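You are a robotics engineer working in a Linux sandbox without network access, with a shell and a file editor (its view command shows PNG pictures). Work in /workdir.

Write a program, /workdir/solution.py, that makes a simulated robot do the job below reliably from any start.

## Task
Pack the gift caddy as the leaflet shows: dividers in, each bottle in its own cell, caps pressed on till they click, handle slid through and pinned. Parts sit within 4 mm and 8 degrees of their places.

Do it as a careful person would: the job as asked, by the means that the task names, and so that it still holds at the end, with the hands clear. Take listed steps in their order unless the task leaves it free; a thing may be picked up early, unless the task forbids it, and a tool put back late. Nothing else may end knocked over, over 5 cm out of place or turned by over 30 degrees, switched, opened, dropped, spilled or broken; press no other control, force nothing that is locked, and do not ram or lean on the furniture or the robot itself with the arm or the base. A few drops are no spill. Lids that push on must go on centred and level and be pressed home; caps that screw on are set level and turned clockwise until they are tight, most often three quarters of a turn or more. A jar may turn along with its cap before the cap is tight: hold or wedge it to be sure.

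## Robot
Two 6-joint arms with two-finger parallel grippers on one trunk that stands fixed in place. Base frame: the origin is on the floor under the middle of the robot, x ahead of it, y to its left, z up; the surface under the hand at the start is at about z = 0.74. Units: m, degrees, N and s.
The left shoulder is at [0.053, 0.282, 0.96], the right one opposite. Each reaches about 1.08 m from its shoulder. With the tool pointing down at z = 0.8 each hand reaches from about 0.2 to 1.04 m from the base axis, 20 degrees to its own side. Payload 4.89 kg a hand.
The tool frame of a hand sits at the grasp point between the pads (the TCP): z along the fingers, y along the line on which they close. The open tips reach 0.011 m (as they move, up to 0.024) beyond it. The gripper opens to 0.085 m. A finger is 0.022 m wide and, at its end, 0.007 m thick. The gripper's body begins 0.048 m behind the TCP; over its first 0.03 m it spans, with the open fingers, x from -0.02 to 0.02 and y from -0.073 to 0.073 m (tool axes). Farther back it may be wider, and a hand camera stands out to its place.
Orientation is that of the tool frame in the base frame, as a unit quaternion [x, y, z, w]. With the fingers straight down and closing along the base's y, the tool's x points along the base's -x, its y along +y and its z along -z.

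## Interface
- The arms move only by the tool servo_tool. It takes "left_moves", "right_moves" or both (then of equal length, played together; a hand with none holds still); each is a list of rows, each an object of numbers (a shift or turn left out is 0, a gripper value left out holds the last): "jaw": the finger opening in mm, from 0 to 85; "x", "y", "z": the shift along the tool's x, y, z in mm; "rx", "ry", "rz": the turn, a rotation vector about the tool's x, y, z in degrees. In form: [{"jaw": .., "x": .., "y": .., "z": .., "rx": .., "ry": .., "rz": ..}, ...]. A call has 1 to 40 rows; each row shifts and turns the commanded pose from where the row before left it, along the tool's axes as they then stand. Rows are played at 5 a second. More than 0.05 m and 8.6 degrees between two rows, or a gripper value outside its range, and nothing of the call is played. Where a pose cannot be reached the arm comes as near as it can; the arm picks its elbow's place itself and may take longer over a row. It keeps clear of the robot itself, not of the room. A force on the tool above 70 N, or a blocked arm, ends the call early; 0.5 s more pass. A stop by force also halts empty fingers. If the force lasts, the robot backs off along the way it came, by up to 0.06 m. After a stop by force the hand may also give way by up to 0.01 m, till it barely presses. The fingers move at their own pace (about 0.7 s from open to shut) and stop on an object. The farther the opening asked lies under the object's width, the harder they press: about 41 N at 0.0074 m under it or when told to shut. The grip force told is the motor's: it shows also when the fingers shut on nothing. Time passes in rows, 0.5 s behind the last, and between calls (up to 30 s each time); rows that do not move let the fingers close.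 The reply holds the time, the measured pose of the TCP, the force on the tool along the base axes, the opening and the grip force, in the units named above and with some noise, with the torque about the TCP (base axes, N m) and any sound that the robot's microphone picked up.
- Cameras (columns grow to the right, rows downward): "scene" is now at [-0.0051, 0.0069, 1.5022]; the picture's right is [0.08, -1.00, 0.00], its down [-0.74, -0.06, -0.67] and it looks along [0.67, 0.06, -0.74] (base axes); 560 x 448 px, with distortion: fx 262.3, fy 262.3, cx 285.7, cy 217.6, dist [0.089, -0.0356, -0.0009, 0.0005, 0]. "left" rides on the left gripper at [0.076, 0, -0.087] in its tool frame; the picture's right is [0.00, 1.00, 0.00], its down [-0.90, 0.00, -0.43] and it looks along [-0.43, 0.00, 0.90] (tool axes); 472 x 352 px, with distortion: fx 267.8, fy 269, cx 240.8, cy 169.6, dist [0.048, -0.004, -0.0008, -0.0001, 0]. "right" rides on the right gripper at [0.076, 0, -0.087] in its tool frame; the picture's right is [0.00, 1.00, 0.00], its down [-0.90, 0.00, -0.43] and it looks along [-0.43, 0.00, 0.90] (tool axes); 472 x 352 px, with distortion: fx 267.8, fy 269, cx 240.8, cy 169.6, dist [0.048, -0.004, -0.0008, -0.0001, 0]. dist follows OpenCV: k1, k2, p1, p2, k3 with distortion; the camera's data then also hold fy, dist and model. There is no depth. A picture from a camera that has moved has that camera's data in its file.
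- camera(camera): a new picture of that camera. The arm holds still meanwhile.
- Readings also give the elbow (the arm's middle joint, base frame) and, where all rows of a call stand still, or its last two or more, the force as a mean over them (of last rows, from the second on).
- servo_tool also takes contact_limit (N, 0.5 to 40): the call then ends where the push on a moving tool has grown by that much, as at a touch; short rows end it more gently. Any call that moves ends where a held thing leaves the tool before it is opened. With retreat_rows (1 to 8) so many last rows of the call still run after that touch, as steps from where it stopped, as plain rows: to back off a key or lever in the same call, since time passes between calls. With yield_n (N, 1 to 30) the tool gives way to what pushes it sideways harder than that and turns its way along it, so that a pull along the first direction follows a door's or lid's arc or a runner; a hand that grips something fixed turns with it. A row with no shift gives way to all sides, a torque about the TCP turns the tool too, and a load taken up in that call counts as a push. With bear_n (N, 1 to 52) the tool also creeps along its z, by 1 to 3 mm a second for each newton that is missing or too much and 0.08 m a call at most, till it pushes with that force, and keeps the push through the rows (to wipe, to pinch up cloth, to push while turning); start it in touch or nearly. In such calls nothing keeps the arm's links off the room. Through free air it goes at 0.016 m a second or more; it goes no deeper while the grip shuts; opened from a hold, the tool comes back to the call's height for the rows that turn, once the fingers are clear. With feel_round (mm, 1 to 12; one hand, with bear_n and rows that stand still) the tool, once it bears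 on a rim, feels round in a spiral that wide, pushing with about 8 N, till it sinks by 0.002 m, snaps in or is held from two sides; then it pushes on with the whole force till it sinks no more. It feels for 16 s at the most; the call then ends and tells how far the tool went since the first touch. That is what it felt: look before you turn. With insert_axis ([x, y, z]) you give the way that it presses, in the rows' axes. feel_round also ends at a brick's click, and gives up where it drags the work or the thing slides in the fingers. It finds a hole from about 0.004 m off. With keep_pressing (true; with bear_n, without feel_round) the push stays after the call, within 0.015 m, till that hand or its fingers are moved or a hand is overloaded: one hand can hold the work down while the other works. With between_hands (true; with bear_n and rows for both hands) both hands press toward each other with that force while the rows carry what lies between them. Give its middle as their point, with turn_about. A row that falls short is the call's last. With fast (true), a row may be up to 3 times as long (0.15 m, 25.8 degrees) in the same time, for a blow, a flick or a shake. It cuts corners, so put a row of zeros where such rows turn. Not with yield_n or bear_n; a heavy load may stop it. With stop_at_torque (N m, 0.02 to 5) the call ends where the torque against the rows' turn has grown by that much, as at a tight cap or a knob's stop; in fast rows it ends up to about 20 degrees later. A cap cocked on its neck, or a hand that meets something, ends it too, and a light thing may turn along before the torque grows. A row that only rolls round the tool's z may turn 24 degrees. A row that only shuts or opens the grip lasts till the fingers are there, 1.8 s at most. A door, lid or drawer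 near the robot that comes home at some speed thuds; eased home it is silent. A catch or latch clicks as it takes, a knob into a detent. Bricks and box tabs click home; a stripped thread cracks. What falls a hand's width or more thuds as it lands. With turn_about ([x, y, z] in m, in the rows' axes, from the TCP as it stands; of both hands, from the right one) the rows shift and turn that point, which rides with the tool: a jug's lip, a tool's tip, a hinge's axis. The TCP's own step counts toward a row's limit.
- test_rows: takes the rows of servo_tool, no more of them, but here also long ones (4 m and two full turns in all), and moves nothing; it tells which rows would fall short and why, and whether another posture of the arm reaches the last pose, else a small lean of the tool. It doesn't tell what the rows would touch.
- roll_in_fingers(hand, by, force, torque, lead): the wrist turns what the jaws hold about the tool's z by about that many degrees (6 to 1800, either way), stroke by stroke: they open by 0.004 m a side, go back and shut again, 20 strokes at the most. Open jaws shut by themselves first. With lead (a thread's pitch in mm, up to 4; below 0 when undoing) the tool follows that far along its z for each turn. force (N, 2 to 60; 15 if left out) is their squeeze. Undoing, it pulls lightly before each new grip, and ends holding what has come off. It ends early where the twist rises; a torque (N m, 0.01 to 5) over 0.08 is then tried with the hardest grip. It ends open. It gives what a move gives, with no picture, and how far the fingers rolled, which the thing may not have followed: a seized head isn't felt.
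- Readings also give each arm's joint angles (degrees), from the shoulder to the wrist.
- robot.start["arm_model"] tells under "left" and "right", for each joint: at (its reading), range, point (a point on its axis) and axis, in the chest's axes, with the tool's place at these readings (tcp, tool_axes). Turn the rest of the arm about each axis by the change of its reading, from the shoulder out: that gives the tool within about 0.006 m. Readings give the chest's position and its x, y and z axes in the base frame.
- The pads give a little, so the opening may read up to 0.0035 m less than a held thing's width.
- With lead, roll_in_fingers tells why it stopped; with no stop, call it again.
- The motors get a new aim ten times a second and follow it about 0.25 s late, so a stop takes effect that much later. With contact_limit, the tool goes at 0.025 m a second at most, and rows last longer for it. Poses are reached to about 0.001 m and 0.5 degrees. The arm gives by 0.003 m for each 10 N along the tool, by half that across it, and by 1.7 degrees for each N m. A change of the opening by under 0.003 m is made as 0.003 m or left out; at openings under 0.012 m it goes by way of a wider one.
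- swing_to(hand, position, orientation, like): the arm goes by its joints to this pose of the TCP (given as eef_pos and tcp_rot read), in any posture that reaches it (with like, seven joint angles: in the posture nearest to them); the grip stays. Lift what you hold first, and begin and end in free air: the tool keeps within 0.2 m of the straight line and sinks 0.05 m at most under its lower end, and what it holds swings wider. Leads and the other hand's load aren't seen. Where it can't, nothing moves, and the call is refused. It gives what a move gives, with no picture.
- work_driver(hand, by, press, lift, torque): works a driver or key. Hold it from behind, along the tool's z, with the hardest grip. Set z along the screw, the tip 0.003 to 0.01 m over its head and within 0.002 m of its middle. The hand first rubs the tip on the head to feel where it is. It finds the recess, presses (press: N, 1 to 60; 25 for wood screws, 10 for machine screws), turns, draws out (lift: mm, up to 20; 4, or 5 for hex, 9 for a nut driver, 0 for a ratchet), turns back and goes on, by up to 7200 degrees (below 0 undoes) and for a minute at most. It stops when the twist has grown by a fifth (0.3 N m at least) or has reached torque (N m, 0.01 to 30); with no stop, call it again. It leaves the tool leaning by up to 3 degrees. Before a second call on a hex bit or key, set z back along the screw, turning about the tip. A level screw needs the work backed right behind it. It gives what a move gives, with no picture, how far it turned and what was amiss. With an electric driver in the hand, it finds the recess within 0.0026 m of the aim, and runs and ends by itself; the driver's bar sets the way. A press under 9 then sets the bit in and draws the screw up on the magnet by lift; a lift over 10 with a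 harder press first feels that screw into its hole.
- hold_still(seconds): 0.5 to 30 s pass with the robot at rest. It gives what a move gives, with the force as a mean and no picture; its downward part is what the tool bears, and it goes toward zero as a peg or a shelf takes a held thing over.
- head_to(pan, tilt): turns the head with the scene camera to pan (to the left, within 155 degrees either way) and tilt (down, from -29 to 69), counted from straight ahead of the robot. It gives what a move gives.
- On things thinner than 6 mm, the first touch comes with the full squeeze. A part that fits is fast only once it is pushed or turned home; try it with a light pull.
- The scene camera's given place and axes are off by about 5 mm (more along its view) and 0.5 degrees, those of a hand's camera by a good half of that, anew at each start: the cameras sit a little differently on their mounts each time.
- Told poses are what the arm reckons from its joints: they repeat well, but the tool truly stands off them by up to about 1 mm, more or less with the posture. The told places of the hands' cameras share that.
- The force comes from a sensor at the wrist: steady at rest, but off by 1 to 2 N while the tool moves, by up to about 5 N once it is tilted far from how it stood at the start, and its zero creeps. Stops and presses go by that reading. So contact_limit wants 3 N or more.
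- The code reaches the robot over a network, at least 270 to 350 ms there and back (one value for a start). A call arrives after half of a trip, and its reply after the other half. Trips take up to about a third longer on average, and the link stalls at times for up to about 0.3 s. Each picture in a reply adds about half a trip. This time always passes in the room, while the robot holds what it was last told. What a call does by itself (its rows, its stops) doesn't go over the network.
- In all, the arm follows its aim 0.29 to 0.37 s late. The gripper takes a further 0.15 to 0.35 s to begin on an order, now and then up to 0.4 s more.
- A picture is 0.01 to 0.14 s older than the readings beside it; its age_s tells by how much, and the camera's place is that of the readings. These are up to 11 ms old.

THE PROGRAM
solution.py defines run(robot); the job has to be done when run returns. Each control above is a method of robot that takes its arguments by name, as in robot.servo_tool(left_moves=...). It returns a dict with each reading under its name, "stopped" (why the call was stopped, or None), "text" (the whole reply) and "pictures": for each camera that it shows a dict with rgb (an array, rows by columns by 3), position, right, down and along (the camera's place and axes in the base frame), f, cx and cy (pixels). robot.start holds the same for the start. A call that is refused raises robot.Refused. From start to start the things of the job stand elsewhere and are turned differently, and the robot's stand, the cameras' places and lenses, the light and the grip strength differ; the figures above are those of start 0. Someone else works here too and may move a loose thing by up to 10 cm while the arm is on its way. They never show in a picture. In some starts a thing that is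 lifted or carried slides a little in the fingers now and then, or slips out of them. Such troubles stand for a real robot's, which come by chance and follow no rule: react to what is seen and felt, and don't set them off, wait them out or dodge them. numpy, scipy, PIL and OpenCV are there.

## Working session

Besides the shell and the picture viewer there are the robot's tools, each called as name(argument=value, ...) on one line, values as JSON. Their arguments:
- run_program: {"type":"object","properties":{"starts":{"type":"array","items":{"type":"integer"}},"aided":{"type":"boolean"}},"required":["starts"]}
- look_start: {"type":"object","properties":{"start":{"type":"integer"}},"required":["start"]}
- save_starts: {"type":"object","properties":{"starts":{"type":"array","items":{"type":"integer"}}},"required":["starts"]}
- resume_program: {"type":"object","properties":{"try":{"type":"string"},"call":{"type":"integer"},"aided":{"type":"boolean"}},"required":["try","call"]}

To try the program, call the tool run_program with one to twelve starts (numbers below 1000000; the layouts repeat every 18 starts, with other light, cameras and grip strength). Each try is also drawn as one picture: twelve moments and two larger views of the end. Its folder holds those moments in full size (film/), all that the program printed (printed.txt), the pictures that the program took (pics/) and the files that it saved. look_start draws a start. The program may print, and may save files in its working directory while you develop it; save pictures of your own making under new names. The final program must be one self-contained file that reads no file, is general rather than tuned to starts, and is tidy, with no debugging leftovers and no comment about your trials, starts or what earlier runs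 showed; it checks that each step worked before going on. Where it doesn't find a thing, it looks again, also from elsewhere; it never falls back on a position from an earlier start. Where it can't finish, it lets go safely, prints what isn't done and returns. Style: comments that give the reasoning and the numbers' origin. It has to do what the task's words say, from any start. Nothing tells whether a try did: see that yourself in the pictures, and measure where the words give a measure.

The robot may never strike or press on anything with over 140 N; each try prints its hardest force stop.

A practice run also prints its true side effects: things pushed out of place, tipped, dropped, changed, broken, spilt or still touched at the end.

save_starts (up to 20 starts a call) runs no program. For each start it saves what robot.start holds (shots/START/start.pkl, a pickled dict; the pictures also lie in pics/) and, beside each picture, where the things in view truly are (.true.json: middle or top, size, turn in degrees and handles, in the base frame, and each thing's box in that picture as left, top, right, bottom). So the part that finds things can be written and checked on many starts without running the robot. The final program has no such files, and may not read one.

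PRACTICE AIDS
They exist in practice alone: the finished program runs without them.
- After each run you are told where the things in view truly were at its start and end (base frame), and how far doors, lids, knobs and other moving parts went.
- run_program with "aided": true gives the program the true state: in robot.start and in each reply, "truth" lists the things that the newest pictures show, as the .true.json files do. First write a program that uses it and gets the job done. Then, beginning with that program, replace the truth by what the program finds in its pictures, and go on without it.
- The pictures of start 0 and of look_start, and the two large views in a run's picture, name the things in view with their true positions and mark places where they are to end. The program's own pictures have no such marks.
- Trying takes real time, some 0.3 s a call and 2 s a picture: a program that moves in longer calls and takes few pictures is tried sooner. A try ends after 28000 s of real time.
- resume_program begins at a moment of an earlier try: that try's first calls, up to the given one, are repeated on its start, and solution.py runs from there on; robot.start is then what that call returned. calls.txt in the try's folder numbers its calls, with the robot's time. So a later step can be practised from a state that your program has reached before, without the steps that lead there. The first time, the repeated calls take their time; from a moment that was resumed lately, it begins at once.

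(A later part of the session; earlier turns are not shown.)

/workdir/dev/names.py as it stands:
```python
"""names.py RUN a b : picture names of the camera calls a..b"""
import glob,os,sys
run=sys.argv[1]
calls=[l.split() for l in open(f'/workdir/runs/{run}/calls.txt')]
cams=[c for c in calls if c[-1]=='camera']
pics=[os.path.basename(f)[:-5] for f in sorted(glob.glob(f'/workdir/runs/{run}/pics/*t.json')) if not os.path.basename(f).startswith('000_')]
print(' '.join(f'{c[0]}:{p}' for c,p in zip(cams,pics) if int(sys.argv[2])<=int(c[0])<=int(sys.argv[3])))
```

run_program(starts=[140,141,142,143,144,145,146,147,148,149,150,151])

```text
start 140: the program ran to its end; ended at 872 s after 372 calls; force stops 0; side effects: none; picture: runs/046_start140/film.png
truly, at the start (base frame, m): gift caddy middle [0.621, 0.186, 0.825], turned 176.0 degrees; long divider middle [0.628, 0.394, 0.771], turned -93.0 degrees; short divider middle [0.593, 0.395, 0.771], turned -93.0 degrees; short divider middle [0.558, 0.397, 0.771], turned -93.0 degrees; purple soy miniature middle [0.762, 0.088, 0.802], turned 159.0 degrees; red chilli oil miniature middle [0.781, -0.256, 0.802], turned 61.0 degrees; yellow sesame oil miniature middle [0.603, -0.043, 0.802], turned 145.0 degrees; blue vinegar miniature middle [0.837, 0.004, 0.802], turned -8.0 degrees; green pepper oil miniature middle [0.529, 0.025, 0.802], turned 21.0 degrees; white rice wine miniature middle [0.739, -0.332, 0.802], turned 39.0 degrees; caddy handle middle [0.765, 0.488, 0.748], turned 77.0 degrees; handle pin middle [0.757, 0.181, 0.749], turned 137.0 degrees; gift cap middle [0.7, 0.085, 0.75], turned 33.0 degrees; gift cap middle [0.822, -0.052, 0.75], turned -116.0 degrees; gift cap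 middle [0.642, -0.146, 0.75], turned 84.0 degrees; gift cap middle [0.685, -0.242, 0.75], turned -33.0 degrees
truly, at the end (base frame, m): gift caddy middle [0.61, 0.151, 0.825], turned -121.0 degrees; purple soy miniature middle [0.614, 0.203, 0.81], turned -157.0 degrees; red chilli oil miniature middle [0.591, 0.163, 0.81], turned 75.0 degrees; yellow sesame oil miniature middle [0.568, 0.123, 0.81], turned 40.0 degrees; blue vinegar miniature middle [0.654, 0.179, 0.81], turned 67.0 degrees; green pepper oil miniature middle [0.631, 0.14, 0.81], turned 80.0 degrees; white rice wine miniature middle [0.607, 0.1, 0.81], turned 83.0 degrees; caddy handle middle [0.611, 0.152, 0.891], turned -121.0 degrees; handle pin middle [0.568, 0.079, 0.903], turned 149.0 degrees; gift cap middle [0.631, 0.14, 0.865], turned -73.0 degrees; gift cap middle [0.591, 0.163, 0.865], turned -104.0 degrees; gift cap middle [0.568, 0.123, 0.865], turned -7.0 degrees; gift cap middle [0.607, 0.1, 0.865], turned 27.0 degrees; gift cap middle [0.654, 0.179, 0.865], turned -102.0 degrees; gift cap middle [0.614, 0.203, 0.865], turned 135.0 degrees; divider holder middle [0.593, 0.395, 0.75], turned -93.0 degrees
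The caddy is packed.

start 141: the program ran to its end; ended at 955 s after 394 calls; force stops 0; side effects: none; picture: runs/046_start141/film.png
truly, at the start (base frame, m): gift caddy middle [0.659, 0.079, 0.825], turned -95.0 degrees; long divider middle [0.554, 0.325, 0.771], turned -106.0 degrees; short divider middle [0.52, 0.334, 0.771], turned -106.0 degrees; short divider middle [0.487, 0.344, 0.771], turned -106.0 degrees; purple soy miniature middle [0.554, 0.07, 0.802], turned 23.0 degrees; red chilli oil miniature middle [0.622, -0.152, 0.802], turned -169.0 degrees; yellow sesame oil miniature middle [0.508, -0.318, 0.802], turned 153.0 degrees; blue vinegar miniature middle [0.588, -0.085, 0.802], turned 16.0 degrees; green pepper oil miniature middle [0.797, 0.092, 0.802], turned 52.0 degrees; white rice wine miniature middle [0.845, -0.317, 0.802], turned -4.0 degrees; caddy handle middle [0.721, 0.229, 0.748], turned -1.0 degrees; handle pin middle [0.655, 0.325, 0.749], turned -93.0 degrees; gift cap middle [0.468, 0.127, 0.75], turned 128.0 degrees; gift cap middle [0.749, -0.183, 0.75], turned 37.0 degrees; gift cap middle [0.634, -0.323, 0.75], turned 169.0 degrees; gift cap middle [0.467, -0.233, 0.75], turned 70.0 degrees
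truly, at the end (base frame, m): gift caddy middle [0.67, 0.046, 0.825], turned -60.0 degrees; long divider middle [0.67, 0.046, 0.773], turned -61.0 degrees; short divider middle [0.682, 0.026, 0.773], turned 30.0 degrees; short divider middle [0.659, 0.067, 0.773], turned 30.0 degrees; purple soy miniature middle [0.626, 0.075, 0.81], turned -157.0 degrees; red chilli oil miniature middle [0.651, 0.036, 0.81], turned 176.0 degrees; yellow sesame oil miniature middle [0.672, -0.004, 0.81], turned -72.0 degrees; blue vinegar miniature middle [0.669, 0.099, 0.81], turned -30.0 degrees; green pepper oil miniature middle [0.69, 0.057, 0.81], turned -5.0 degrees; white rice wine miniature middle [0.713, 0.018, 0.81], turned 101.0 degrees; caddy handle middle [0.669, 0.048, 0.891], turned -60.0 degrees; handle pin middle [0.712, -0.026, 0.903], turned -150.0 degrees; gift cap middle [0.713, 0.018, 0.865], turned -112.0 degrees; gift cap middle [0.651, 0.036, 0.865], turned -158.0 degrees; gift cap middle [0.626, 0.075, 0.865], turned 97.0 degrees; gift cap middle [0.672, -0.004, 0.865], turned 40.0 degrees
The caddy is packed.

start 142: the program ran to its end; ended at 1167 s after 516 calls; force stops 0; side effects: none; picture: runs/046_start142/film.png
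truly, at the start (base frame, m): gift caddy middle [0.812, 0.118, 0.825], turned -136.0 degrees; long divider middle [0.734, 0.406, 0.771], turned -93.0 degrees; short divider middle [0.699, 0.407, 0.771], turned -93.0 degrees; short divider middle [0.664, 0.409, 0.771], turned -93.0 degrees; purple soy miniature middle [0.718, -0.128, 0.802], turned -148.0 degrees; red chilli oil miniature middle [0.795, -0.303, 0.802], turned -50.0 degrees; yellow sesame oil miniature middle [0.83, -0.071, 0.802], turned 153.0 degrees; blue vinegar miniature middle [0.689, -0.267, 0.802], turned -165.0 degrees; green pepper oil miniature middle [0.852, -0.159, 0.802], turned -54.0 degrees; white rice wine miniature middle [0.641, -0.137, 0.802], turned -17.0 degrees; caddy handle middle [0.881, 0.461, 0.748], turned 133.0 degrees; handle pin middle [0.722, 0.257, 0.749], turned 59.0 degrees; gift cap middle [0.963, -0.108, 0.75], turned 71.0 degrees; gift cap middle [0.874, -0.351, 0.75], turned -47.0 degrees; gift cap middle [0.738, -0.025, 0.75], turned 174.0 degrees; gift cap middle [0.62, -0.214, 0.75], turned -40.0 degrees
truly, at the end (base frame, m): gift caddy middle [0.655, 0.106, 0.825], turned -91.0 degrees; purple soy miniature middle [0.632, 0.153, 0.81], turned 106.0 degrees; red chilli oil miniature middle [0.632, 0.108, 0.81], turned -6.0 degrees; yellow sesame oil miniature middle [0.631, 0.061, 0.81], turned -114.0 degrees; blue vinegar miniature middle [0.678, 0.154, 0.81], turned 117.0 degrees; green pepper oil miniature middle [0.677, 0.106, 0.81], turned -145.0 degrees; white rice wine miniature middle [0.677, 0.06, 0.81], turned 57.0 degrees; caddy handle middle [0.656, 0.108, 0.891], turned -91.0 degrees; handle pin middle [0.655, 0.023, 0.903], turned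 -180.0 degrees; gift cap middle [0.631, 0.061, 0.865], turned -35.0 degrees; gift cap middle [0.677, 0.106, 0.865], turned -167.0 degrees; gift cap middle [0.678, 0.154, 0.865], turned -173.0 degrees; gift cap middle [0.632, 0.153, 0.865], turned 14.0 degrees; gift cap middle [0.677, 0.06, 0.865], turned 162.0 degrees; gift cap middle [0.632, 0.108, 0.865], turned -98.0 degrees; divider holder middle [0.699, 0.407, 0.75], turned -93.0 degrees
Setback: the short divider slipped out of the fingers.
Setback: the short divider lay where no hand can take it.
Setback: the short divider slipped out of the fingers.
Setback: the yellow bottle slipped out of the fingers.
The caddy is packed.

start 143: the program ran to its end; ended at 932 s after 389 calls; force stops 0; side effects: none; picture: runs/046_start143/film.png
truly, at the start (base frame, m): gift caddy middle [0.607, 0.22, 0.825], turned -60.0 degrees; long divider middle [0.685, 0.46, 0.771], turned -90.0 degrees; short divider middle [0.65, 0.46, 0.771], turned -90.0 degrees; short divider middle [0.615, 0.46, 0.771], turned -90.0 degrees; purple soy miniature middle [0.819, 0.116, 0.802], turned -80.0 degrees; red chilli oil miniature middle [0.83, -0.194, 0.802], turned 129.0 degrees; yellow sesame oil miniature middle [0.735, 0.034, 0.802], turned -121.0 degrees; blue vinegar miniature middle [0.818, -0.305, 0.802], turned -153.0 degrees; green pepper oil miniature middle [0.669, 0.005, 0.802], turned -178.0 degrees; white rice wine miniature middle [0.846, -0.075, 0.802], turned 133.0 degrees; caddy handle middle [0.919, 0.285, 0.748], turned -127.0 degrees; handle pin middle [0.565, 0.443, 0.749], turned 161.0 degrees; gift cap middle [0.836, 0.062, 0.75], turned -10.0 degrees; gift cap middle [0.596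, -0.027, 0.75], turned -151.0 degrees; gift cap middle [0.623, -0.239, 0.75], turned -28.0 degrees; gift cap middle [0.649, 0.067, 0.75], turned -33.0 degrees
truly, at the end (base frame, m): gift caddy middle [0.607, 0.221, 0.825], turned -59.0 degrees; purple soy miniature middle [0.562, 0.247, 0.81], turned -154.0 degrees; red chilli oil miniature middle [0.587, 0.21, 0.81], turned -155.0 degrees; yellow sesame oil miniature middle [0.611, 0.171, 0.81], turned 15.0 degrees; blue vinegar miniature middle [0.604, 0.272, 0.81], turned 179.0 degrees; green pepper oil miniature middle [0.626, 0.234, 0.81], turned 93.0 degrees; white rice wine miniature middle [0.651, 0.195, 0.81], turned 119.0 degrees; caddy handle middle [0.606, 0.222, 0.891], turned -59.0 degrees; handle pin middle [0.65, 0.15, 0.903], turned -152.0 degrees; gift cap middle [0.562, 0.247, 0.865], turned -68.0 degrees; gift cap middle [0.587, 0.21, 0.865], turned -74.0 degrees; gift cap middle [0.611, 0.171, 0.865], turned 124.0 degrees; gift cap middle [0.651, 0.195, 0.865], turned -92.0 degrees; gift cap middle [0.626, 0.234, 0.865], turned 22.0 degrees; gift cap middle [0.604, 0.272, 0.865], turned -124.0 degrees; divider holder middle [0.65, 0.46, 0.75], turned -90.0 degrees
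The caddy is packed.

start 144: the program ran to its end; ended at 889 s after 373 calls; force stops 0; side effects: none; picture: runs/046_start144/film.png
truly, at the start (base frame, m): gift caddy middle [0.805, 0.104, 0.825], turned 179.0 degrees; long divider middle [0.625, 0.432, 0.771], turned -91.0 degrees; short divider middle [0.59, 0.433, 0.771], turned -91.0 degrees; short divider middle [0.555, 0.434, 0.771], turned -91.0 degrees; purple soy miniature middle [0.541, -0.069, 0.802], turned 170.0 degrees; red chilli oil miniature middle [0.618, -0.166, 0.802], turned -137.0 degrees; yellow sesame oil miniature middle [0.731, 0.011, 0.802], turned 165.0 degrees; blue vinegar miniature middle [0.627, -0.237, 0.802], turned -30.0 degrees; green pepper oil miniature middle [0.804, 0.227, 0.802], turned -35.0 degrees; white rice wine miniature middle [0.821, -0.098, 0.802], turned -57.0 degrees; caddy handle middle [0.76, 0.487, 0.748], turned 148.0 degrees; handle pin middle [0.776, 0.348, 0.749], turned -5.0 degrees; gift cap middle [0.729, -0.102, 0.75], turned 22.0 degrees; gift cap middle [0.623, 0.161, 0.75], turned -115.0 degrees; gift cap middle [0.6, 0.071, 0.75], turned -154.0 degrees; gift cap middle [0.651, -0.002, 0.75], turned -7.0 degrees
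truly, at the end (base frame, m): gift caddy middle [0.535, 0.193, 0.825], turned -90.0 degrees; purple soy miniature middle [0.512, 0.24, 0.81], turned -115.0 degrees; red chilli oil miniature middle [0.513, 0.194, 0.81], turned 178.0 degrees; yellow sesame oil miniature middle [0.512, 0.147, 0.81], turned 91.0 degrees; blue vinegar miniature middle [0.559, 0.24, 0.81], turned -105.0 degrees; green pepper oil miniature middle [0.558, 0.192, 0.81], turned -125.0 degrees; white rice wine miniature middle [0.558, 0.148, 0.81], turned 18.0 degrees; caddy handle middle [0.535, 0.195, 0.891], turned -90.0 degrees; handle pin middle [0.535, 0.11, 0.903], turned -180.0 degrees; gift cap middle [0.558, 0.148, 0.865], turned 117.0 degrees; gift cap middle [0.558, 0.192, 0.865], turned 6.0 degrees; gift cap middle [0.513, 0.194, 0.865], turned -96.0 degrees; gift cap middle [0.559, 0.24, 0.865], turned -87.0 degrees; gift cap middle [0.512, 0.147, 0.865], turned 42.0 degrees; gift cap middle [0.512, 0.24, 0.865], turned 165.0 degrees; divider holder middle [0.59, 0.433, 0.75], turned -91.0 degrees
The caddy is packed.

start 145: the program ran to its end; ended at 1005 s after 424 calls; force stops 0; side effects: none; picture: runs/046_start145/film.png
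truly, at the start (base frame, m): gift caddy middle [0.879, -0.045, 0.825], turned 167.0 degrees; long divider middle [0.7, 0.488, 0.771], turned -85.0 degrees; short divider middle [0.665, 0.485, 0.771], turned -85.0 degrees; short divider middle [0.63, 0.482, 0.771], turned -85.0 degrees; purple soy miniature middle [0.907, 0.133, 0.802], turned -71.0 degrees; red chilli oil miniature middle [0.896, -0.259, 0.802], turned 67.0 degrees; yellow sesame oil miniature middle [0.617, -0.119, 0.802], turned -125.0 degrees; blue vinegar miniature middle [0.659, 0.12, 0.802], turned -28.0 degrees; green pepper oil miniature middle [1.032, -0.142, 0.802], turned -118.0 degrees; white rice wine miniature middle [0.871, 0.207, 0.802], turned 48.0 degrees; caddy handle middle [0.915, 0.562, 0.748], turned 115.0 degrees; handle pin middle [0.55, 0.497, 0.749], turned 154.0 degrees; gift cap middle [0.699, 0.229, 0.75], turned -154.0 degrees; gift cap middle [0.734, -0.154, 0.75], turned 95.0 degrees; gift cap middle [0.718, 0.014, 0.75], turned -97.0 degrees; gift cap middle [0.76, -0.293, 0.75], turned 32.0 degrees
truly, at the end (base frame, m): gift caddy middle [0.58, 0.181, 0.825], turned -89.0 degrees; purple soy miniature middle [0.557, 0.226, 0.81], turned -176.0 degrees; red chilli oil miniature middle [0.556, 0.181, 0.81], turned 113.0 degrees; yellow sesame oil miniature middle [0.557, 0.135, 0.81], turned 161.0 degrees; blue vinegar miniature middle [0.603, 0.227, 0.81], turned -102.0 degrees; green pepper oil miniature middle [0.603, 0.182, 0.81], turned -72.0 degrees; white rice wine miniature middle [0.605, 0.136, 0.81], turned -55.0 degrees; caddy handle middle [0.58, 0.183, 0.891], turned -89.0 degrees; handle pin middle [0.581, 0.098, 0.903], turned -179.0 degrees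; gift cap middle [0.556, 0.181, 0.865], turned 102.0 degrees; gift cap middle [0.603, 0.182, 0.865], turned -159.0 degrees; gift cap middle [0.603, 0.227, 0.865], turned -172.0 degrees; gift cap middle [0.557, 0.226, 0.865], turned -60.0 degrees; gift cap middle [0.557, 0.135, 0.865], turned 43.0 degrees; gift cap middle [0.605, 0.136, 0.865], turned 19.0 degrees; divider holder middle [0.665, 0.485, 0.75], turned -85.0 degrees
Setback: the fingers missed the cap.
The caddy is packed.

start 146: the program ran to its end; ended at 966 s after 403 calls; force stops 0; side effects: none; picture: runs/046_start146/film.png
truly, at the start (base frame, m): gift caddy middle [0.536, 0.078, 0.825], turned 1.0 degrees; long divider middle [0.545, 0.299, 0.771], turned -101.0 degrees; short divider middle [0.511, 0.306, 0.771], turned -101.0 degrees; short divider middle [0.476, 0.312, 0.771], turned -101.0 degrees; purple soy miniature middle [0.485, -0.034, 0.802], turned -113.0 degrees; red chilli oil miniature middle [0.681, -0.103, 0.802], turned 46.0 degrees; yellow sesame oil miniature middle [0.806, 0.099, 0.802], turned -80.0 degrees; blue vinegar miniature middle [0.672, -0.343, 0.802], turned -136.0 degrees; green pepper oil miniature middle [0.774, -0.235, 0.802], turned -79.0 degrees; white rice wine miniature middle [0.594, -0.029, 0.802], turned -63.0 degrees; caddy handle middle [0.676, 0.263, 0.748], turned 55.0 degrees; handle pin middle [0.67, 0.073, 0.749], turned 50.0 degrees; gift cap middle [0.709, -0.039, 0.75], turned -117.0 degrees; gift cap middle [0.513, -0.127, 0.75], turned 13.0 degrees; gift cap middle [0.605, -0.186, 0.75], turned -85.0 degrees; gift cap middle [0.715, -0.28, 0.75], turned -167.0 degrees
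truly, at the end (base frame, m): gift caddy middle [0.549, 0.092, 0.825], turned -76.0 degrees; short divider middle [0.543, 0.114, 0.773], turned 14.0 degrees; short divider middle [0.554, 0.069, 0.773], turned -166.0 degrees; purple soy miniature middle [0.515, 0.131, 0.81], turned 156.0 degrees; red chilli oil miniature middle [0.528, 0.085, 0.81], turned 16.0 degrees; yellow sesame oil miniature middle [0.539, 0.042, 0.81], turned 40.0 degrees; blue vinegar miniature middle [0.561, 0.141, 0.81], turned -17.0 degrees; green pepper oil miniature middle [0.571, 0.097, 0.81], turned -155.0 degrees; white rice wine miniature middle [0.583, 0.054, 0.81], turned 71.0 degrees; caddy handle middle [0.549, 0.093, 0.891], turned -76.0 degrees; handle pin middle [0.569, 0.011, 0.903], turned -154.0 degrees; gift cap middle [0.583, 0.054, 0.865], turned -13.0 degrees; gift cap middle [0.539, 0.042, 0.865], turned 147.0 degrees; gift cap middle [0.528, 0.085, 0.865], turned -116.0 degrees; gift cap middle [0.515, 0.131, 0.865], turned 117.0 degrees; gift cap middle [0.561, 0.141, 0.865], turned -138.0 degrees
The caddy is packed.

start 147: the program ran to its end; ended at 982 s after 421 calls; force stops 0; side effects: none; picture: runs/046_start147/film.png
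truly, at the start (base frame, m): gift caddy middle [0.747, 0.221, 0.825], turned -101.0 degrees; long divider middle [0.644, 0.481, 0.771], turned -78.0 degrees; short divider middle [0.61, 0.473, 0.771], turned -78.0 degrees; short divider middle [0.575, 0.466, 0.771], turned -78.0 degrees; purple soy miniature middle [0.617, 0.18, 0.802], turned 108.0 degrees; red chilli oil miniature middle [0.716, -0.115, 0.802], turned -83.0 degrees; yellow sesame oil miniature middle [0.914, -0.117, 0.802], turned -38.0 degrees; blue vinegar miniature middle [0.644, 0.05, 0.802], turned -172.0 degrees; green pepper oil miniature middle [0.598, -0.129, 0.802], turned 124.0 degrees; white rice wine miniature middle [0.542, 0.065, 0.802], turned -82.0 degrees; caddy handle middle [0.748, 0.516, 0.748], turned -103.0 degrees; handle pin middle [0.621, 0.29, 0.749], turned -94.0 degrees; gift cap middle [0.672, -0.187, 0.75], turned 140.0 degrees; gift cap middle [0.721, -0.199, 0.75], turned 61.0 degrees; gift cap middle [0.667, -0.242, 0.75], turned -19.0 degrees; gift cap middle [0.78, -0.02, 0.75], turned -129.0 degrees
truly, at the end (base frame, m): gift caddy middle [0.626, -0.043, 0.825], turned -31.0 degrees; long divider middle [0.626, -0.043, 0.773], turned -30.0 degrees; short divider middle [0.606, -0.031, 0.773], turned -121.0 degrees; short divider middle [0.646, -0.055, 0.773], turned -121.0 degrees; purple soy miniature middle [0.574, -0.04, 0.81], turned 62.0 degrees; red chilli oil miniature middle [0.615, -0.063, 0.81], turned -68.0 degrees; yellow sesame oil miniature middle [0.653, -0.085, 0.81], turned -114.0 degrees; blue vinegar miniature middle [0.598, 0.001, 0.81], turned -8.0 degrees; green pepper oil miniature middle [0.637, -0.022, 0.81], turned -27.0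 degrees; white rice wine miniature middle [0.677, -0.047, 0.81], turned -97.0 degrees; caddy handle middle [0.624, -0.042, 0.891], turned -31.0 degrees; handle pin middle [0.698, -0.085, 0.903], turned -121.0 degrees; gift cap middle [0.615, -0.063, 0.865], turned -162.0 degrees; gift cap middle [0.653, -0.085, 0.865], turned -121.0 degrees; gift cap middle [0.677, -0.047, 0.865], turned -108.0 degrees; gift cap middle [0.637, -0.022, 0.865], turned 170.0 degrees
Setback: the fingers missed the cap.
The caddy is packed.

start 148: the program ran to its end; ended at 903 s after 372 calls; force stops 0; side effects: none; picture: runs/046_start148/film.png
truly, at the start (base frame, m): gift caddy middle [0.718, 0.099, 0.825], turned -33.0 degrees; long divider middle [0.538, 0.318, 0.771], turned -96.0 degrees; short divider middle [0.503, 0.322, 0.771], turned -96.0 degrees; short divider middle [0.468, 0.326, 0.771], turned -96.0 degrees; purple soy miniature middle [0.62, -0.192, 0.802], turned 147.0 degrees; red chilli oil miniature middle [0.522, -0.283, 0.802], turned 54.0 degrees; yellow sesame oil miniature middle [0.512, 0.119, 0.802], turned 173.0 degrees; blue vinegar miniature middle [0.612, -0.337, 0.802], turned 177.0 degrees; green pepper oil miniature middle [0.693, -0.107, 0.802], turned 81.0 degrees; white rice wine miniature middle [0.556, -0.094, 0.802], turned 24.0 degrees; caddy handle middle [0.796, 0.435, 0.748], turned -109.0 degrees; handle pin middle [0.609, 0.241, 0.749], turned -16.0 degrees; gift cap middle [0.698, -0.318, 0.75], turned 110.0 degrees; gift cap middle [0.571, 0.004, 0.75], turned -96.0 degrees; gift cap middle [0.816, -0.18, 0.75], turned 137.0 degrees; gift cap middle [0.615, -0.103, 0.75], turned 83.0 degrees
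truly, at the end (base frame, m): gift caddy middle [0.719, 0.1, 0.825], turned -32.0 degrees; purple soy miniature middle [0.668, 0.103, 0.81], turned -80.0 degrees; red chilli oil miniature middle [0.706, 0.081, 0.81], turned 67.0 degrees; yellow sesame oil miniature middle [0.745, 0.057, 0.81], turned 153.0 degrees; green pepper oil miniature middle [0.732, 0.12, 0.81], turned -102.0 degrees; white rice wine miniature middle [0.771, 0.095, 0.81], turned 172.0 degrees; caddy handle middle [0.718, 0.101, 0.891], turned -32.0 degrees; handle pin middle [0.79, 0.057, 0.903], turned 129.0 degrees; gift cap middle [0.771, 0.095, 0.865], turned -102.0 degrees; gift cap middle [0.745, 0.057, 0.865], turned 0.0 degrees; gift cap middle [0.706, 0.081, 0.865], turned -86.0 degrees; gift cap middle [0.668, 0.103, 0.865], turned -162.0 degrees; divider holder middle [0.503, 0.322, 0.75], turned -96.0 degrees
The caddy is packed.

start 149: the program ran to its end; ended at 901 s after 371 calls; force stops 0; side effects: none; picture: runs/046_start149/film.png
truly, at the start (base frame, m): gift caddy middle [0.55, 0.187, 0.825], turned -160.0 degrees; long divider middle [0.568, 0.438, 0.771], turned -106.0 degrees; short divider middle [0.534, 0.448, 0.771], turned -106.0 degrees; short divider middle [0.501, 0.457, 0.771], turned -106.0 degrees; purple soy miniature middle [0.741, -0.128, 0.802], turned -129.0 degrees; red chilli oil miniature middle [0.508, -0.097, 0.802], turned -71.0 degrees; yellow sesame oil miniature middle [0.816, 0.197, 0.802], turned 105.0 degrees; blue vinegar miniature middle [0.563, -0.287, 0.802], turned -156.0 degrees; green pepper oil miniature middle [0.751, 0.027, 0.802], turned -149.0 degrees; white rice wine miniature middle [0.734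, 0.208, 0.802], turned 180.0 degrees; caddy handle middle [0.726, 0.418, 0.748], turned -60.0 degrees; handle pin middle [0.446, 0.499, 0.749], turned -22.0 degrees; gift cap middle [0.478, 0.302, 0.75], turned 100.0 degrees; gift cap middle [0.589, 0.065, 0.75], turned 147.0 degrees; gift cap middle [0.499, -0.024, 0.75], turned -59.0 degrees; gift cap middle [0.75, -0.206, 0.75], turned -89.0 degrees
truly, at the end (base frame, m): gift caddy middle [0.568, 0.177, 0.825], turned -151.0 degrees; purple soy miniature middle [0.599, 0.221, 0.81], turned -114.0 degrees; red chilli oil miniature middle [0.558, 0.198, 0.81], turned -86.0 degrees; yellow sesame oil miniature middle [0.517, 0.177, 0.81], turned 149.0 degrees; blue vinegar miniature middle [0.619, 0.18, 0.81], turned -111.0 degrees; white rice wine miniature middle [0.54, 0.135, 0.81], turned -165.0 degrees; caddy handle middle [0.57, 0.178, 0.891], turned -151.0 degrees; handle pin middle [0.496, 0.137, 0.903], turned -57.0 degrees; gift cap middle [0.619, 0.18, 0.865], turned -36.0 degrees; gift cap middle [0.54, 0.135, 0.865], turned 92.0 degrees; gift cap middle [0.558, 0.198, 0.865], turned 106.0 degrees; gift cap middle [0.517, 0.177, 0.865], turned -31.0 degrees; gift cap middle [0.599, 0.221, 0.865], turned -107.0 degrees; gift cap middle [0.58, 0.158, 0.865], turned -54.0 degrees; divider holder middle [0.534, 0.448, 0.75], turned -106.0 degrees
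The caddy is packed.

start 150: the program ran to its end; ended at 985 s after 435 calls; force stops 0; side effects: none; picture: runs/046_start150/film.png
truly, at the start (base frame, m): gift caddy middle [0.668, 0.062, 0.825], turned -15.0 degrees; long divider middle [0.679, 0.323, 0.771], turned -95.0 degrees; short divider middle [0.644, 0.327, 0.771], turned -95.0 degrees; short divider middle [0.609, 0.33, 0.771], turned -95.0 degrees; purple soy miniature middle [0.823, -0.133, 0.802], turned 125.0 degrees; red chilli oil miniature middle [0.548, -0.168, 0.802], turned 73.0 degrees; yellow sesame oil miniature middle [0.532, 0.039, 0.802], turned 135.0 degrees; blue vinegar miniature middle [0.809, -0.064, 0.802], turned 109.0 degrees; green pepper oil miniature middle [0.458, -0.097, 0.802], turned -92.0 degrees; white rice wine miniature middle [0.48, -0.266, 0.802], turned 92.0 degrees; caddy handle middle [0.777, 0.285, 0.748], turned -80.0 degrees; handle pin middle [0.814, 0.154, 0.749], turned 86.0 degrees; gift cap middle [0.479, 0.165, 0.75], turned -26.0 degrees; gift cap middle [0.451, -0.154, 0.75], turned 76.0 degrees; gift cap middle [0.691, -0.091, 0.75], turned 122.0 degrees; gift cap middle [0.554, 0.187, 0.75], turned -87.0 degrees
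truly, at the end (base frame, m): gift caddy middle [0.669, 0.063, 0.825], turned -15.0 degrees; purple soy miniature middle [0.618, 0.053, 0.81], turned -84.0 degrees; red chilli oil miniature middle [0.663, 0.04, 0.81], turned -167.0 degrees; yellow sesame oil miniature middle [0.708, 0.029, 0.81], turned 136.0 degrees; blue vinegar miniature middle [0.631, 0.097, 0.81], turned 109.0 degrees; green pepper oil miniature middle [0.675, 0.085, 0.81], turned 73.0 degrees; white rice wine miniature middle [0.718, 0.073, 0.81], turned -118.0 degrees; caddy handle middle [0.667, 0.063, 0.891], turned -15.0 degrees; handle pin middle [0.749, 0.041, 0.903], turned 180.0 degrees; gift cap middle [0.631, 0.097, 0.865], turned -27.0 degrees; gift cap middle [0.718, 0.073, 0.865], turned -119.0 degrees; gift cap middle [0.663, 0.04, 0.865], turned 168.0 degrees; gift cap middle [0.675, 0.085, 0.865], turned 48.0 degrees; gift cap middle [0.618, 0.053, 0.865], turned 75.0 degrees; gift cap middle [0.708, 0.029, 0.865], turned 90.0 degrees; divider holder middle [0.645, 0.327, 0.75], turned -96.0 degrees
Setback: the cap slipped out of the fingers.
Setback: a cap lies the other way round.
The caddy is packed.

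start 151: the program ran to its end; ended at 900 s after 365 calls; force stops 0; side effects: none; picture: runs/046_start151/film.png
truly, at the start (base frame, m): gift caddy middle [0.881, -0.169, 0.825], turned -11.0 degrees; long divider middle [0.657, 0.335, 0.771], turned -109.0 degrees; short divider middle [0.624, 0.346, 0.771], turned -109.0 degrees; short divider middle [0.591, 0.358, 0.771], turned -109.0 degrees; purple soy miniature middle [0.896, 0.053, 0.802], turned 22.0 degrees; red chilli oil miniature middle [0.825, -0.329, 0.802], turned 110.0 degrees; yellow sesame oil miniature middle [0.605, 0.105, 0.802], turned 171.0 degrees; blue vinegar miniature middle [0.555, -0.16, 0.802], turned 119.0 degrees; green pepper oil miniature middle [0.89, -0.059, 0.802], turned -150.0 degrees; white rice wine miniature middle [0.732, -0.226, 0.802], turned -63.0 degrees; caddy handle middle [0.788, 0.438, 0.748], turned -108.0 degrees; handle pin middle [0.903, 0.452, 0.749], turned 1.0 degrees; gift cap middle [0.603, 0.004, 0.75], turned 158.0 degrees; gift cap middle [0.763, 0.02, 0.75], turned 88.0 degrees; gift cap middle [0.621, 0.176, 0.75], turned -178.0 degrees; gift cap middle [0.716, 0.036, 0.75], turned 129.0 degrees
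truly, at the end (base frame, m): gift caddy middle [0.667, -0.076, 0.837], turned 43.0 degrees; long divider middle [0.657, 0.335, 0.771], turned -109.0 degrees; short divider middle [0.624, 0.346, 0.771], turned -109.0 degrees; short divider middle [0.591, 0.358, 0.771], turned -109.0 degrees; purple soy miniature middle [0.896, 0.053, 0.802], turned 22.0 degrees; red chilli oil miniature middle [0.825, -0.329, 0.802], turned 110.0 degrees; yellow sesame oil miniature middle [0.605, 0.105, 0.802], turned 171.0 degrees; blue vinegar miniature middle [0.555, -0.16, 0.802], turned 119.0 degrees; green pepper oil miniature middle [0.89, -0.059, 0.802], turned -150.0 degrees; white rice wine miniature middle [0.732, -0.226, 0.802], turned -63.0 degrees; caddy handle middle [0.788, 0.438, 0.748], turned -108.0 degrees; handle pin middle [0.903, 0.452, 0.749], turned 1.0 degrees; gift cap middle [0.603, 0.004, 0.75], turned 158.0 degrees; gift cap middle [0.763, 0.02, 0.75], turned 88.0 degrees; gift cap middle [0.621, 0.176, 0.75], turned -178.0 degrees; gift cap middle [0.716, 0.036, 0.75], turned 129.0 degrees
Setback: the caddy is not where it was.
Setback: the caddy is not to be seen.
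Setback: the caddy is not to be seen.
Setback: the caddy is not to be seen.
Setback: the caddy is not to be seen.
Setback: the caddy is not to be seen.
Giving up, as a step failed 6 times.
Not packed: long divider, short divider, short divider, blue bottle, green bottle, white bottle, purple bottle, red bottle, yellow bottle, cap, cap, cap, cap, cap, cap, handle, pin.
```

```bash
cd /workdir && ls && ls runs | tail -15 && cmp solution.py final_046.py && echo same && ls runs/046_start151 && cat runs/046_start151/printed.txt | tail -40
```

```text
cases
dev
final_034.py
final_040.py
final_046.py
pics
runs
shots
solution.py
src
src_011
src_015
src_018
src_019
src_022
src_027
src_032
src_033
src_034
src_040
src_046
start0
summary.py
043_start133
044_start133
045_start133
046_start140
046_start141
046_start142
046_start143
046_start144
046_start145
046_start146
046_start147
046_start148
046_start149
046_start150
046_start151
same
calls.txt
film
film.png
pics
printed.txt
solution.py
Setback: the caddy is not where it was.
Setback: the caddy is not to be seen.
Setback: the caddy is not to be seen.
Setback: the caddy is not to be seen.
Setback: the caddy is not to be seen.
Setback: the caddy is not to be seen.
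Giving up, as a step failed 6 times.
Not packed: long divider, short divider, short divider, blue bottle, green bottle, white bottle, purple bottle, red bottle, yellow bottle, cap, cap, cap, cap, cap, cap, handle, pin.
```

View /workdir/runs/046_start151/film.png

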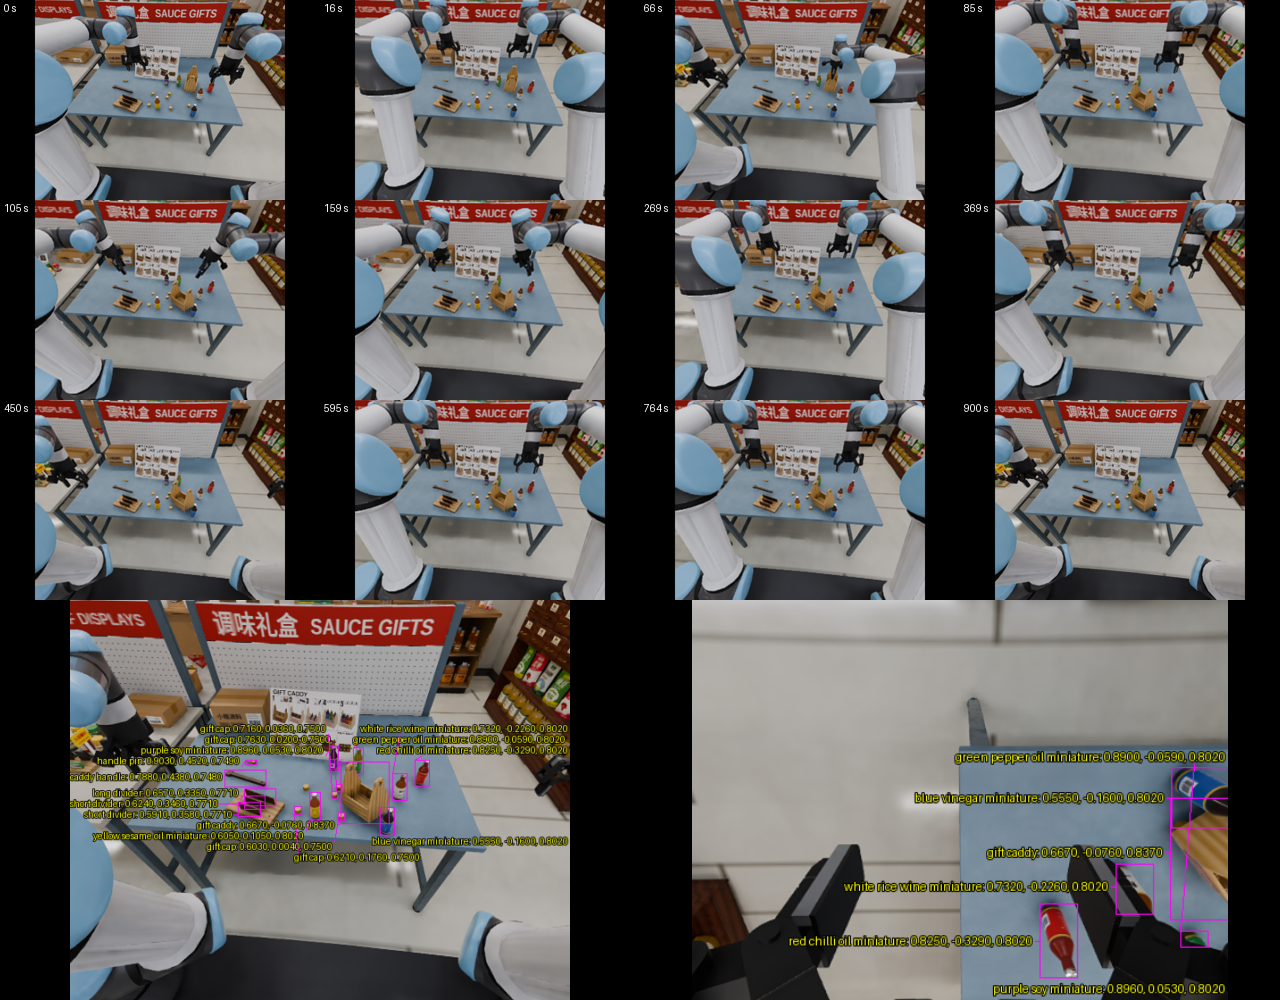

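```bash
cd /workdir && sed -n 1,80p runs/046_start151/calls.txt | cut -c1-220; python3 dev/names.py 046_start151 1 80 | tail -30
```

```text
1 1.8 s servo_tool
2 2.1 s camera
3 2.6 s camera
4 5.5 s servo_tool
5 5.9 s camera
6 6.3 s camera
7 8.5 s servo_tool
8 8.8 s camera
9 9.2 s camera
10 11.4 s servo_tool
11 11.8 s camera
12 12.3 s camera
13 15.6 s servo_tool
14 15.9 s camera
15 16.4 s camera
16 19.4 s servo_tool
17 19.7 s camera
18 20.3 s camera
19 22.4 s servo_tool
20 22.8 s camera
21 23.3 s camera
22 26.2 s servo_tool
23 59.5 s servo_tool
24 59.9 s camera
25 61.8 s servo_tool
26 64.4 s servo_tool
27 66.0 s servo_tool
28 68.2 s servo_tool
29 72.5 s servo_tool
30 72.8 s camera
31 74.7 s servo_tool
32 76.5 s servo_tool
33 78.3 s servo_tool
34 78.6 s camera
35 81.8 s servo_tool
36 84.5 s servo_tool
37 84.9 s camera
38 85.4 s camera
39 88.3 s servo_tool
40 88.7 s camera
41 89.2 s camera
42 91.3 s servo_tool
43 91.6 s camera
44 92.1 s camera
45 94.2 s servo_tool
46 94.5 s camera
47 95.0 s camera
48 98.3 s servo_tool
49 98.6 s camera
50 99.2 s camera
51 102.1 s servo_tool
52 102.5 s camera
53 103.0 s camera
54 105.3 s servo_tool
55 105.7 s camera
56 106.1 s camera
57 109.1 s servo_tool
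58 141.8 s servo_tool
59 142.1 s camera
60 142.6 s camera
61 145.5 s servo_tool
62 145.9 s camera
63 146.3 s camera
64 148.5 s servo_tool
65 148.8 s camera
66 149.3 s camera
67 151.5 s servo_tool
68 151.8 s camera
69 152.3 s camera
70 155.6 s servo_tool
71 155.9 s camera
72 156.4 s camera
73 159.4 s servo_tool
74 159.7 s camera
75 160.2 s camera
76 162.3 s servo_tool
77 162.7 s camera
78 163.2 s camera
79 166.1 s servo_tool
80 198.6 s servo_tool
2:002_left 3:003_right 5:006_left 6:007_right 8:009_left 9:010_right 11:013_left 12:014_right 14:016_left 15:017_right 17:020_left 18:021_right 20:024_left 21:025_right 24:029_right 30:037_right 34:042_right 37:046_left 38:047_right 40:049_left 41:050_right 43:053_left 44:054_right 46:056_left 47:057_right 49:060_left 50:061_right 52:063_left 53:064_right 55:067_left 56:068_right 59:072_left 60:073_right 62:075_left 63:076_right 65:078_left 66:079_right 68:082_left 69:083_right 71:085_left 72:086_right 74:089_left 75:090_right 77:092_left 78:093_right
```

```bash
cd /workdir; wc -l src/*.py
```

```text
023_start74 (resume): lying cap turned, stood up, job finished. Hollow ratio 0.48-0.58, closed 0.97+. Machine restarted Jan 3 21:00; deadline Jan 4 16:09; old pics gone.
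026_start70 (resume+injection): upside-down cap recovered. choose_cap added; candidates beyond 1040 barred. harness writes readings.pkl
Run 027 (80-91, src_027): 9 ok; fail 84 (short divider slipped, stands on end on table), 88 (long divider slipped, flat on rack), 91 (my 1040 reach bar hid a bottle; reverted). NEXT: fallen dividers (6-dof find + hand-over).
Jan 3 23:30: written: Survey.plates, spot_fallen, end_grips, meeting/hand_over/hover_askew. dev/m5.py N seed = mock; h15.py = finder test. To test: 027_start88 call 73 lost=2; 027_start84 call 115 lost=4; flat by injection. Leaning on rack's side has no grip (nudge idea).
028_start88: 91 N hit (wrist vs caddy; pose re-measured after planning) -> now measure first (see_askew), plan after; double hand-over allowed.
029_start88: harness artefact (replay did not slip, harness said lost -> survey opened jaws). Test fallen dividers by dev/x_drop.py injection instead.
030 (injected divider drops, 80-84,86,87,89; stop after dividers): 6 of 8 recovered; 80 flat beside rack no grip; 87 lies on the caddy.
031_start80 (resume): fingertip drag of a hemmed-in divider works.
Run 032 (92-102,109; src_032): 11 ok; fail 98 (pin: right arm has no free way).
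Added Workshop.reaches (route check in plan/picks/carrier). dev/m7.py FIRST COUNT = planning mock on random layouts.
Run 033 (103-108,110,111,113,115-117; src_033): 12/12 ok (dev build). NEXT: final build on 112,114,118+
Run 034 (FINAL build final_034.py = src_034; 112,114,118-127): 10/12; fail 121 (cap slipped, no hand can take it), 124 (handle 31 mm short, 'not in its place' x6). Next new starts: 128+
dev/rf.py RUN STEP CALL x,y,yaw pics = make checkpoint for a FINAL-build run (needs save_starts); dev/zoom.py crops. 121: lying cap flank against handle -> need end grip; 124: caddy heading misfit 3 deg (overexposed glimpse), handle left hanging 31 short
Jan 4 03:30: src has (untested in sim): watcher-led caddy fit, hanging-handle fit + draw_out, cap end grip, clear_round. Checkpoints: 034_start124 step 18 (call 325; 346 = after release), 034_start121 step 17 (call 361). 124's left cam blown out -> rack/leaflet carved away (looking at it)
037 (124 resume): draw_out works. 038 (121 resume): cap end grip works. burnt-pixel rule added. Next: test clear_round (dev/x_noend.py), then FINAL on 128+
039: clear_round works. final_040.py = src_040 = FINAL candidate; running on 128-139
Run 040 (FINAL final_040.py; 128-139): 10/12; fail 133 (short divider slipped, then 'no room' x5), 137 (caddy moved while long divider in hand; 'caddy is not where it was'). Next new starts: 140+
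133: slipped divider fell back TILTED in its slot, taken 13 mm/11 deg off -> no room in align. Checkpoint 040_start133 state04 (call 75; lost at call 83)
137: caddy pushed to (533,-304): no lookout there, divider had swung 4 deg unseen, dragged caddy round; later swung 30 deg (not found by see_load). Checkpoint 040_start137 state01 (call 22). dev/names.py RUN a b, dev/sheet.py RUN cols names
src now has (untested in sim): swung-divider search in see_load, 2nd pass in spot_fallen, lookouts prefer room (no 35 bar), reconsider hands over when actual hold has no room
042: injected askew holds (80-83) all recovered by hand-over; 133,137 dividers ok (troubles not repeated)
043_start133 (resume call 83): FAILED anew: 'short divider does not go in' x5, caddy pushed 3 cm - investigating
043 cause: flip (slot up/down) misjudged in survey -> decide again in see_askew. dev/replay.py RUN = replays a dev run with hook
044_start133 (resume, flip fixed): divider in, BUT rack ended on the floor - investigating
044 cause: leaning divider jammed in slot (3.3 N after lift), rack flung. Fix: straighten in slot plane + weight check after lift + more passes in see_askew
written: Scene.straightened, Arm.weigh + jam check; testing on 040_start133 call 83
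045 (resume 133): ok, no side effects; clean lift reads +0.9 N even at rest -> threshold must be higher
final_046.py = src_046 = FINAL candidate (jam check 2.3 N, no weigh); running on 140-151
   115 src/10_geometry.py
   106 src/20_arm.py
   174 src/25_shapes.py
   273 src/30_camera.py
   146 src/40_survey.py
   107 src/50_hands.py
   248 src/55_parts.py
   267 src/60_scene.py
   176 src/70_workshop.py
   170 src/75_planner.py
   604 src/80_job.py
  2386 total
```

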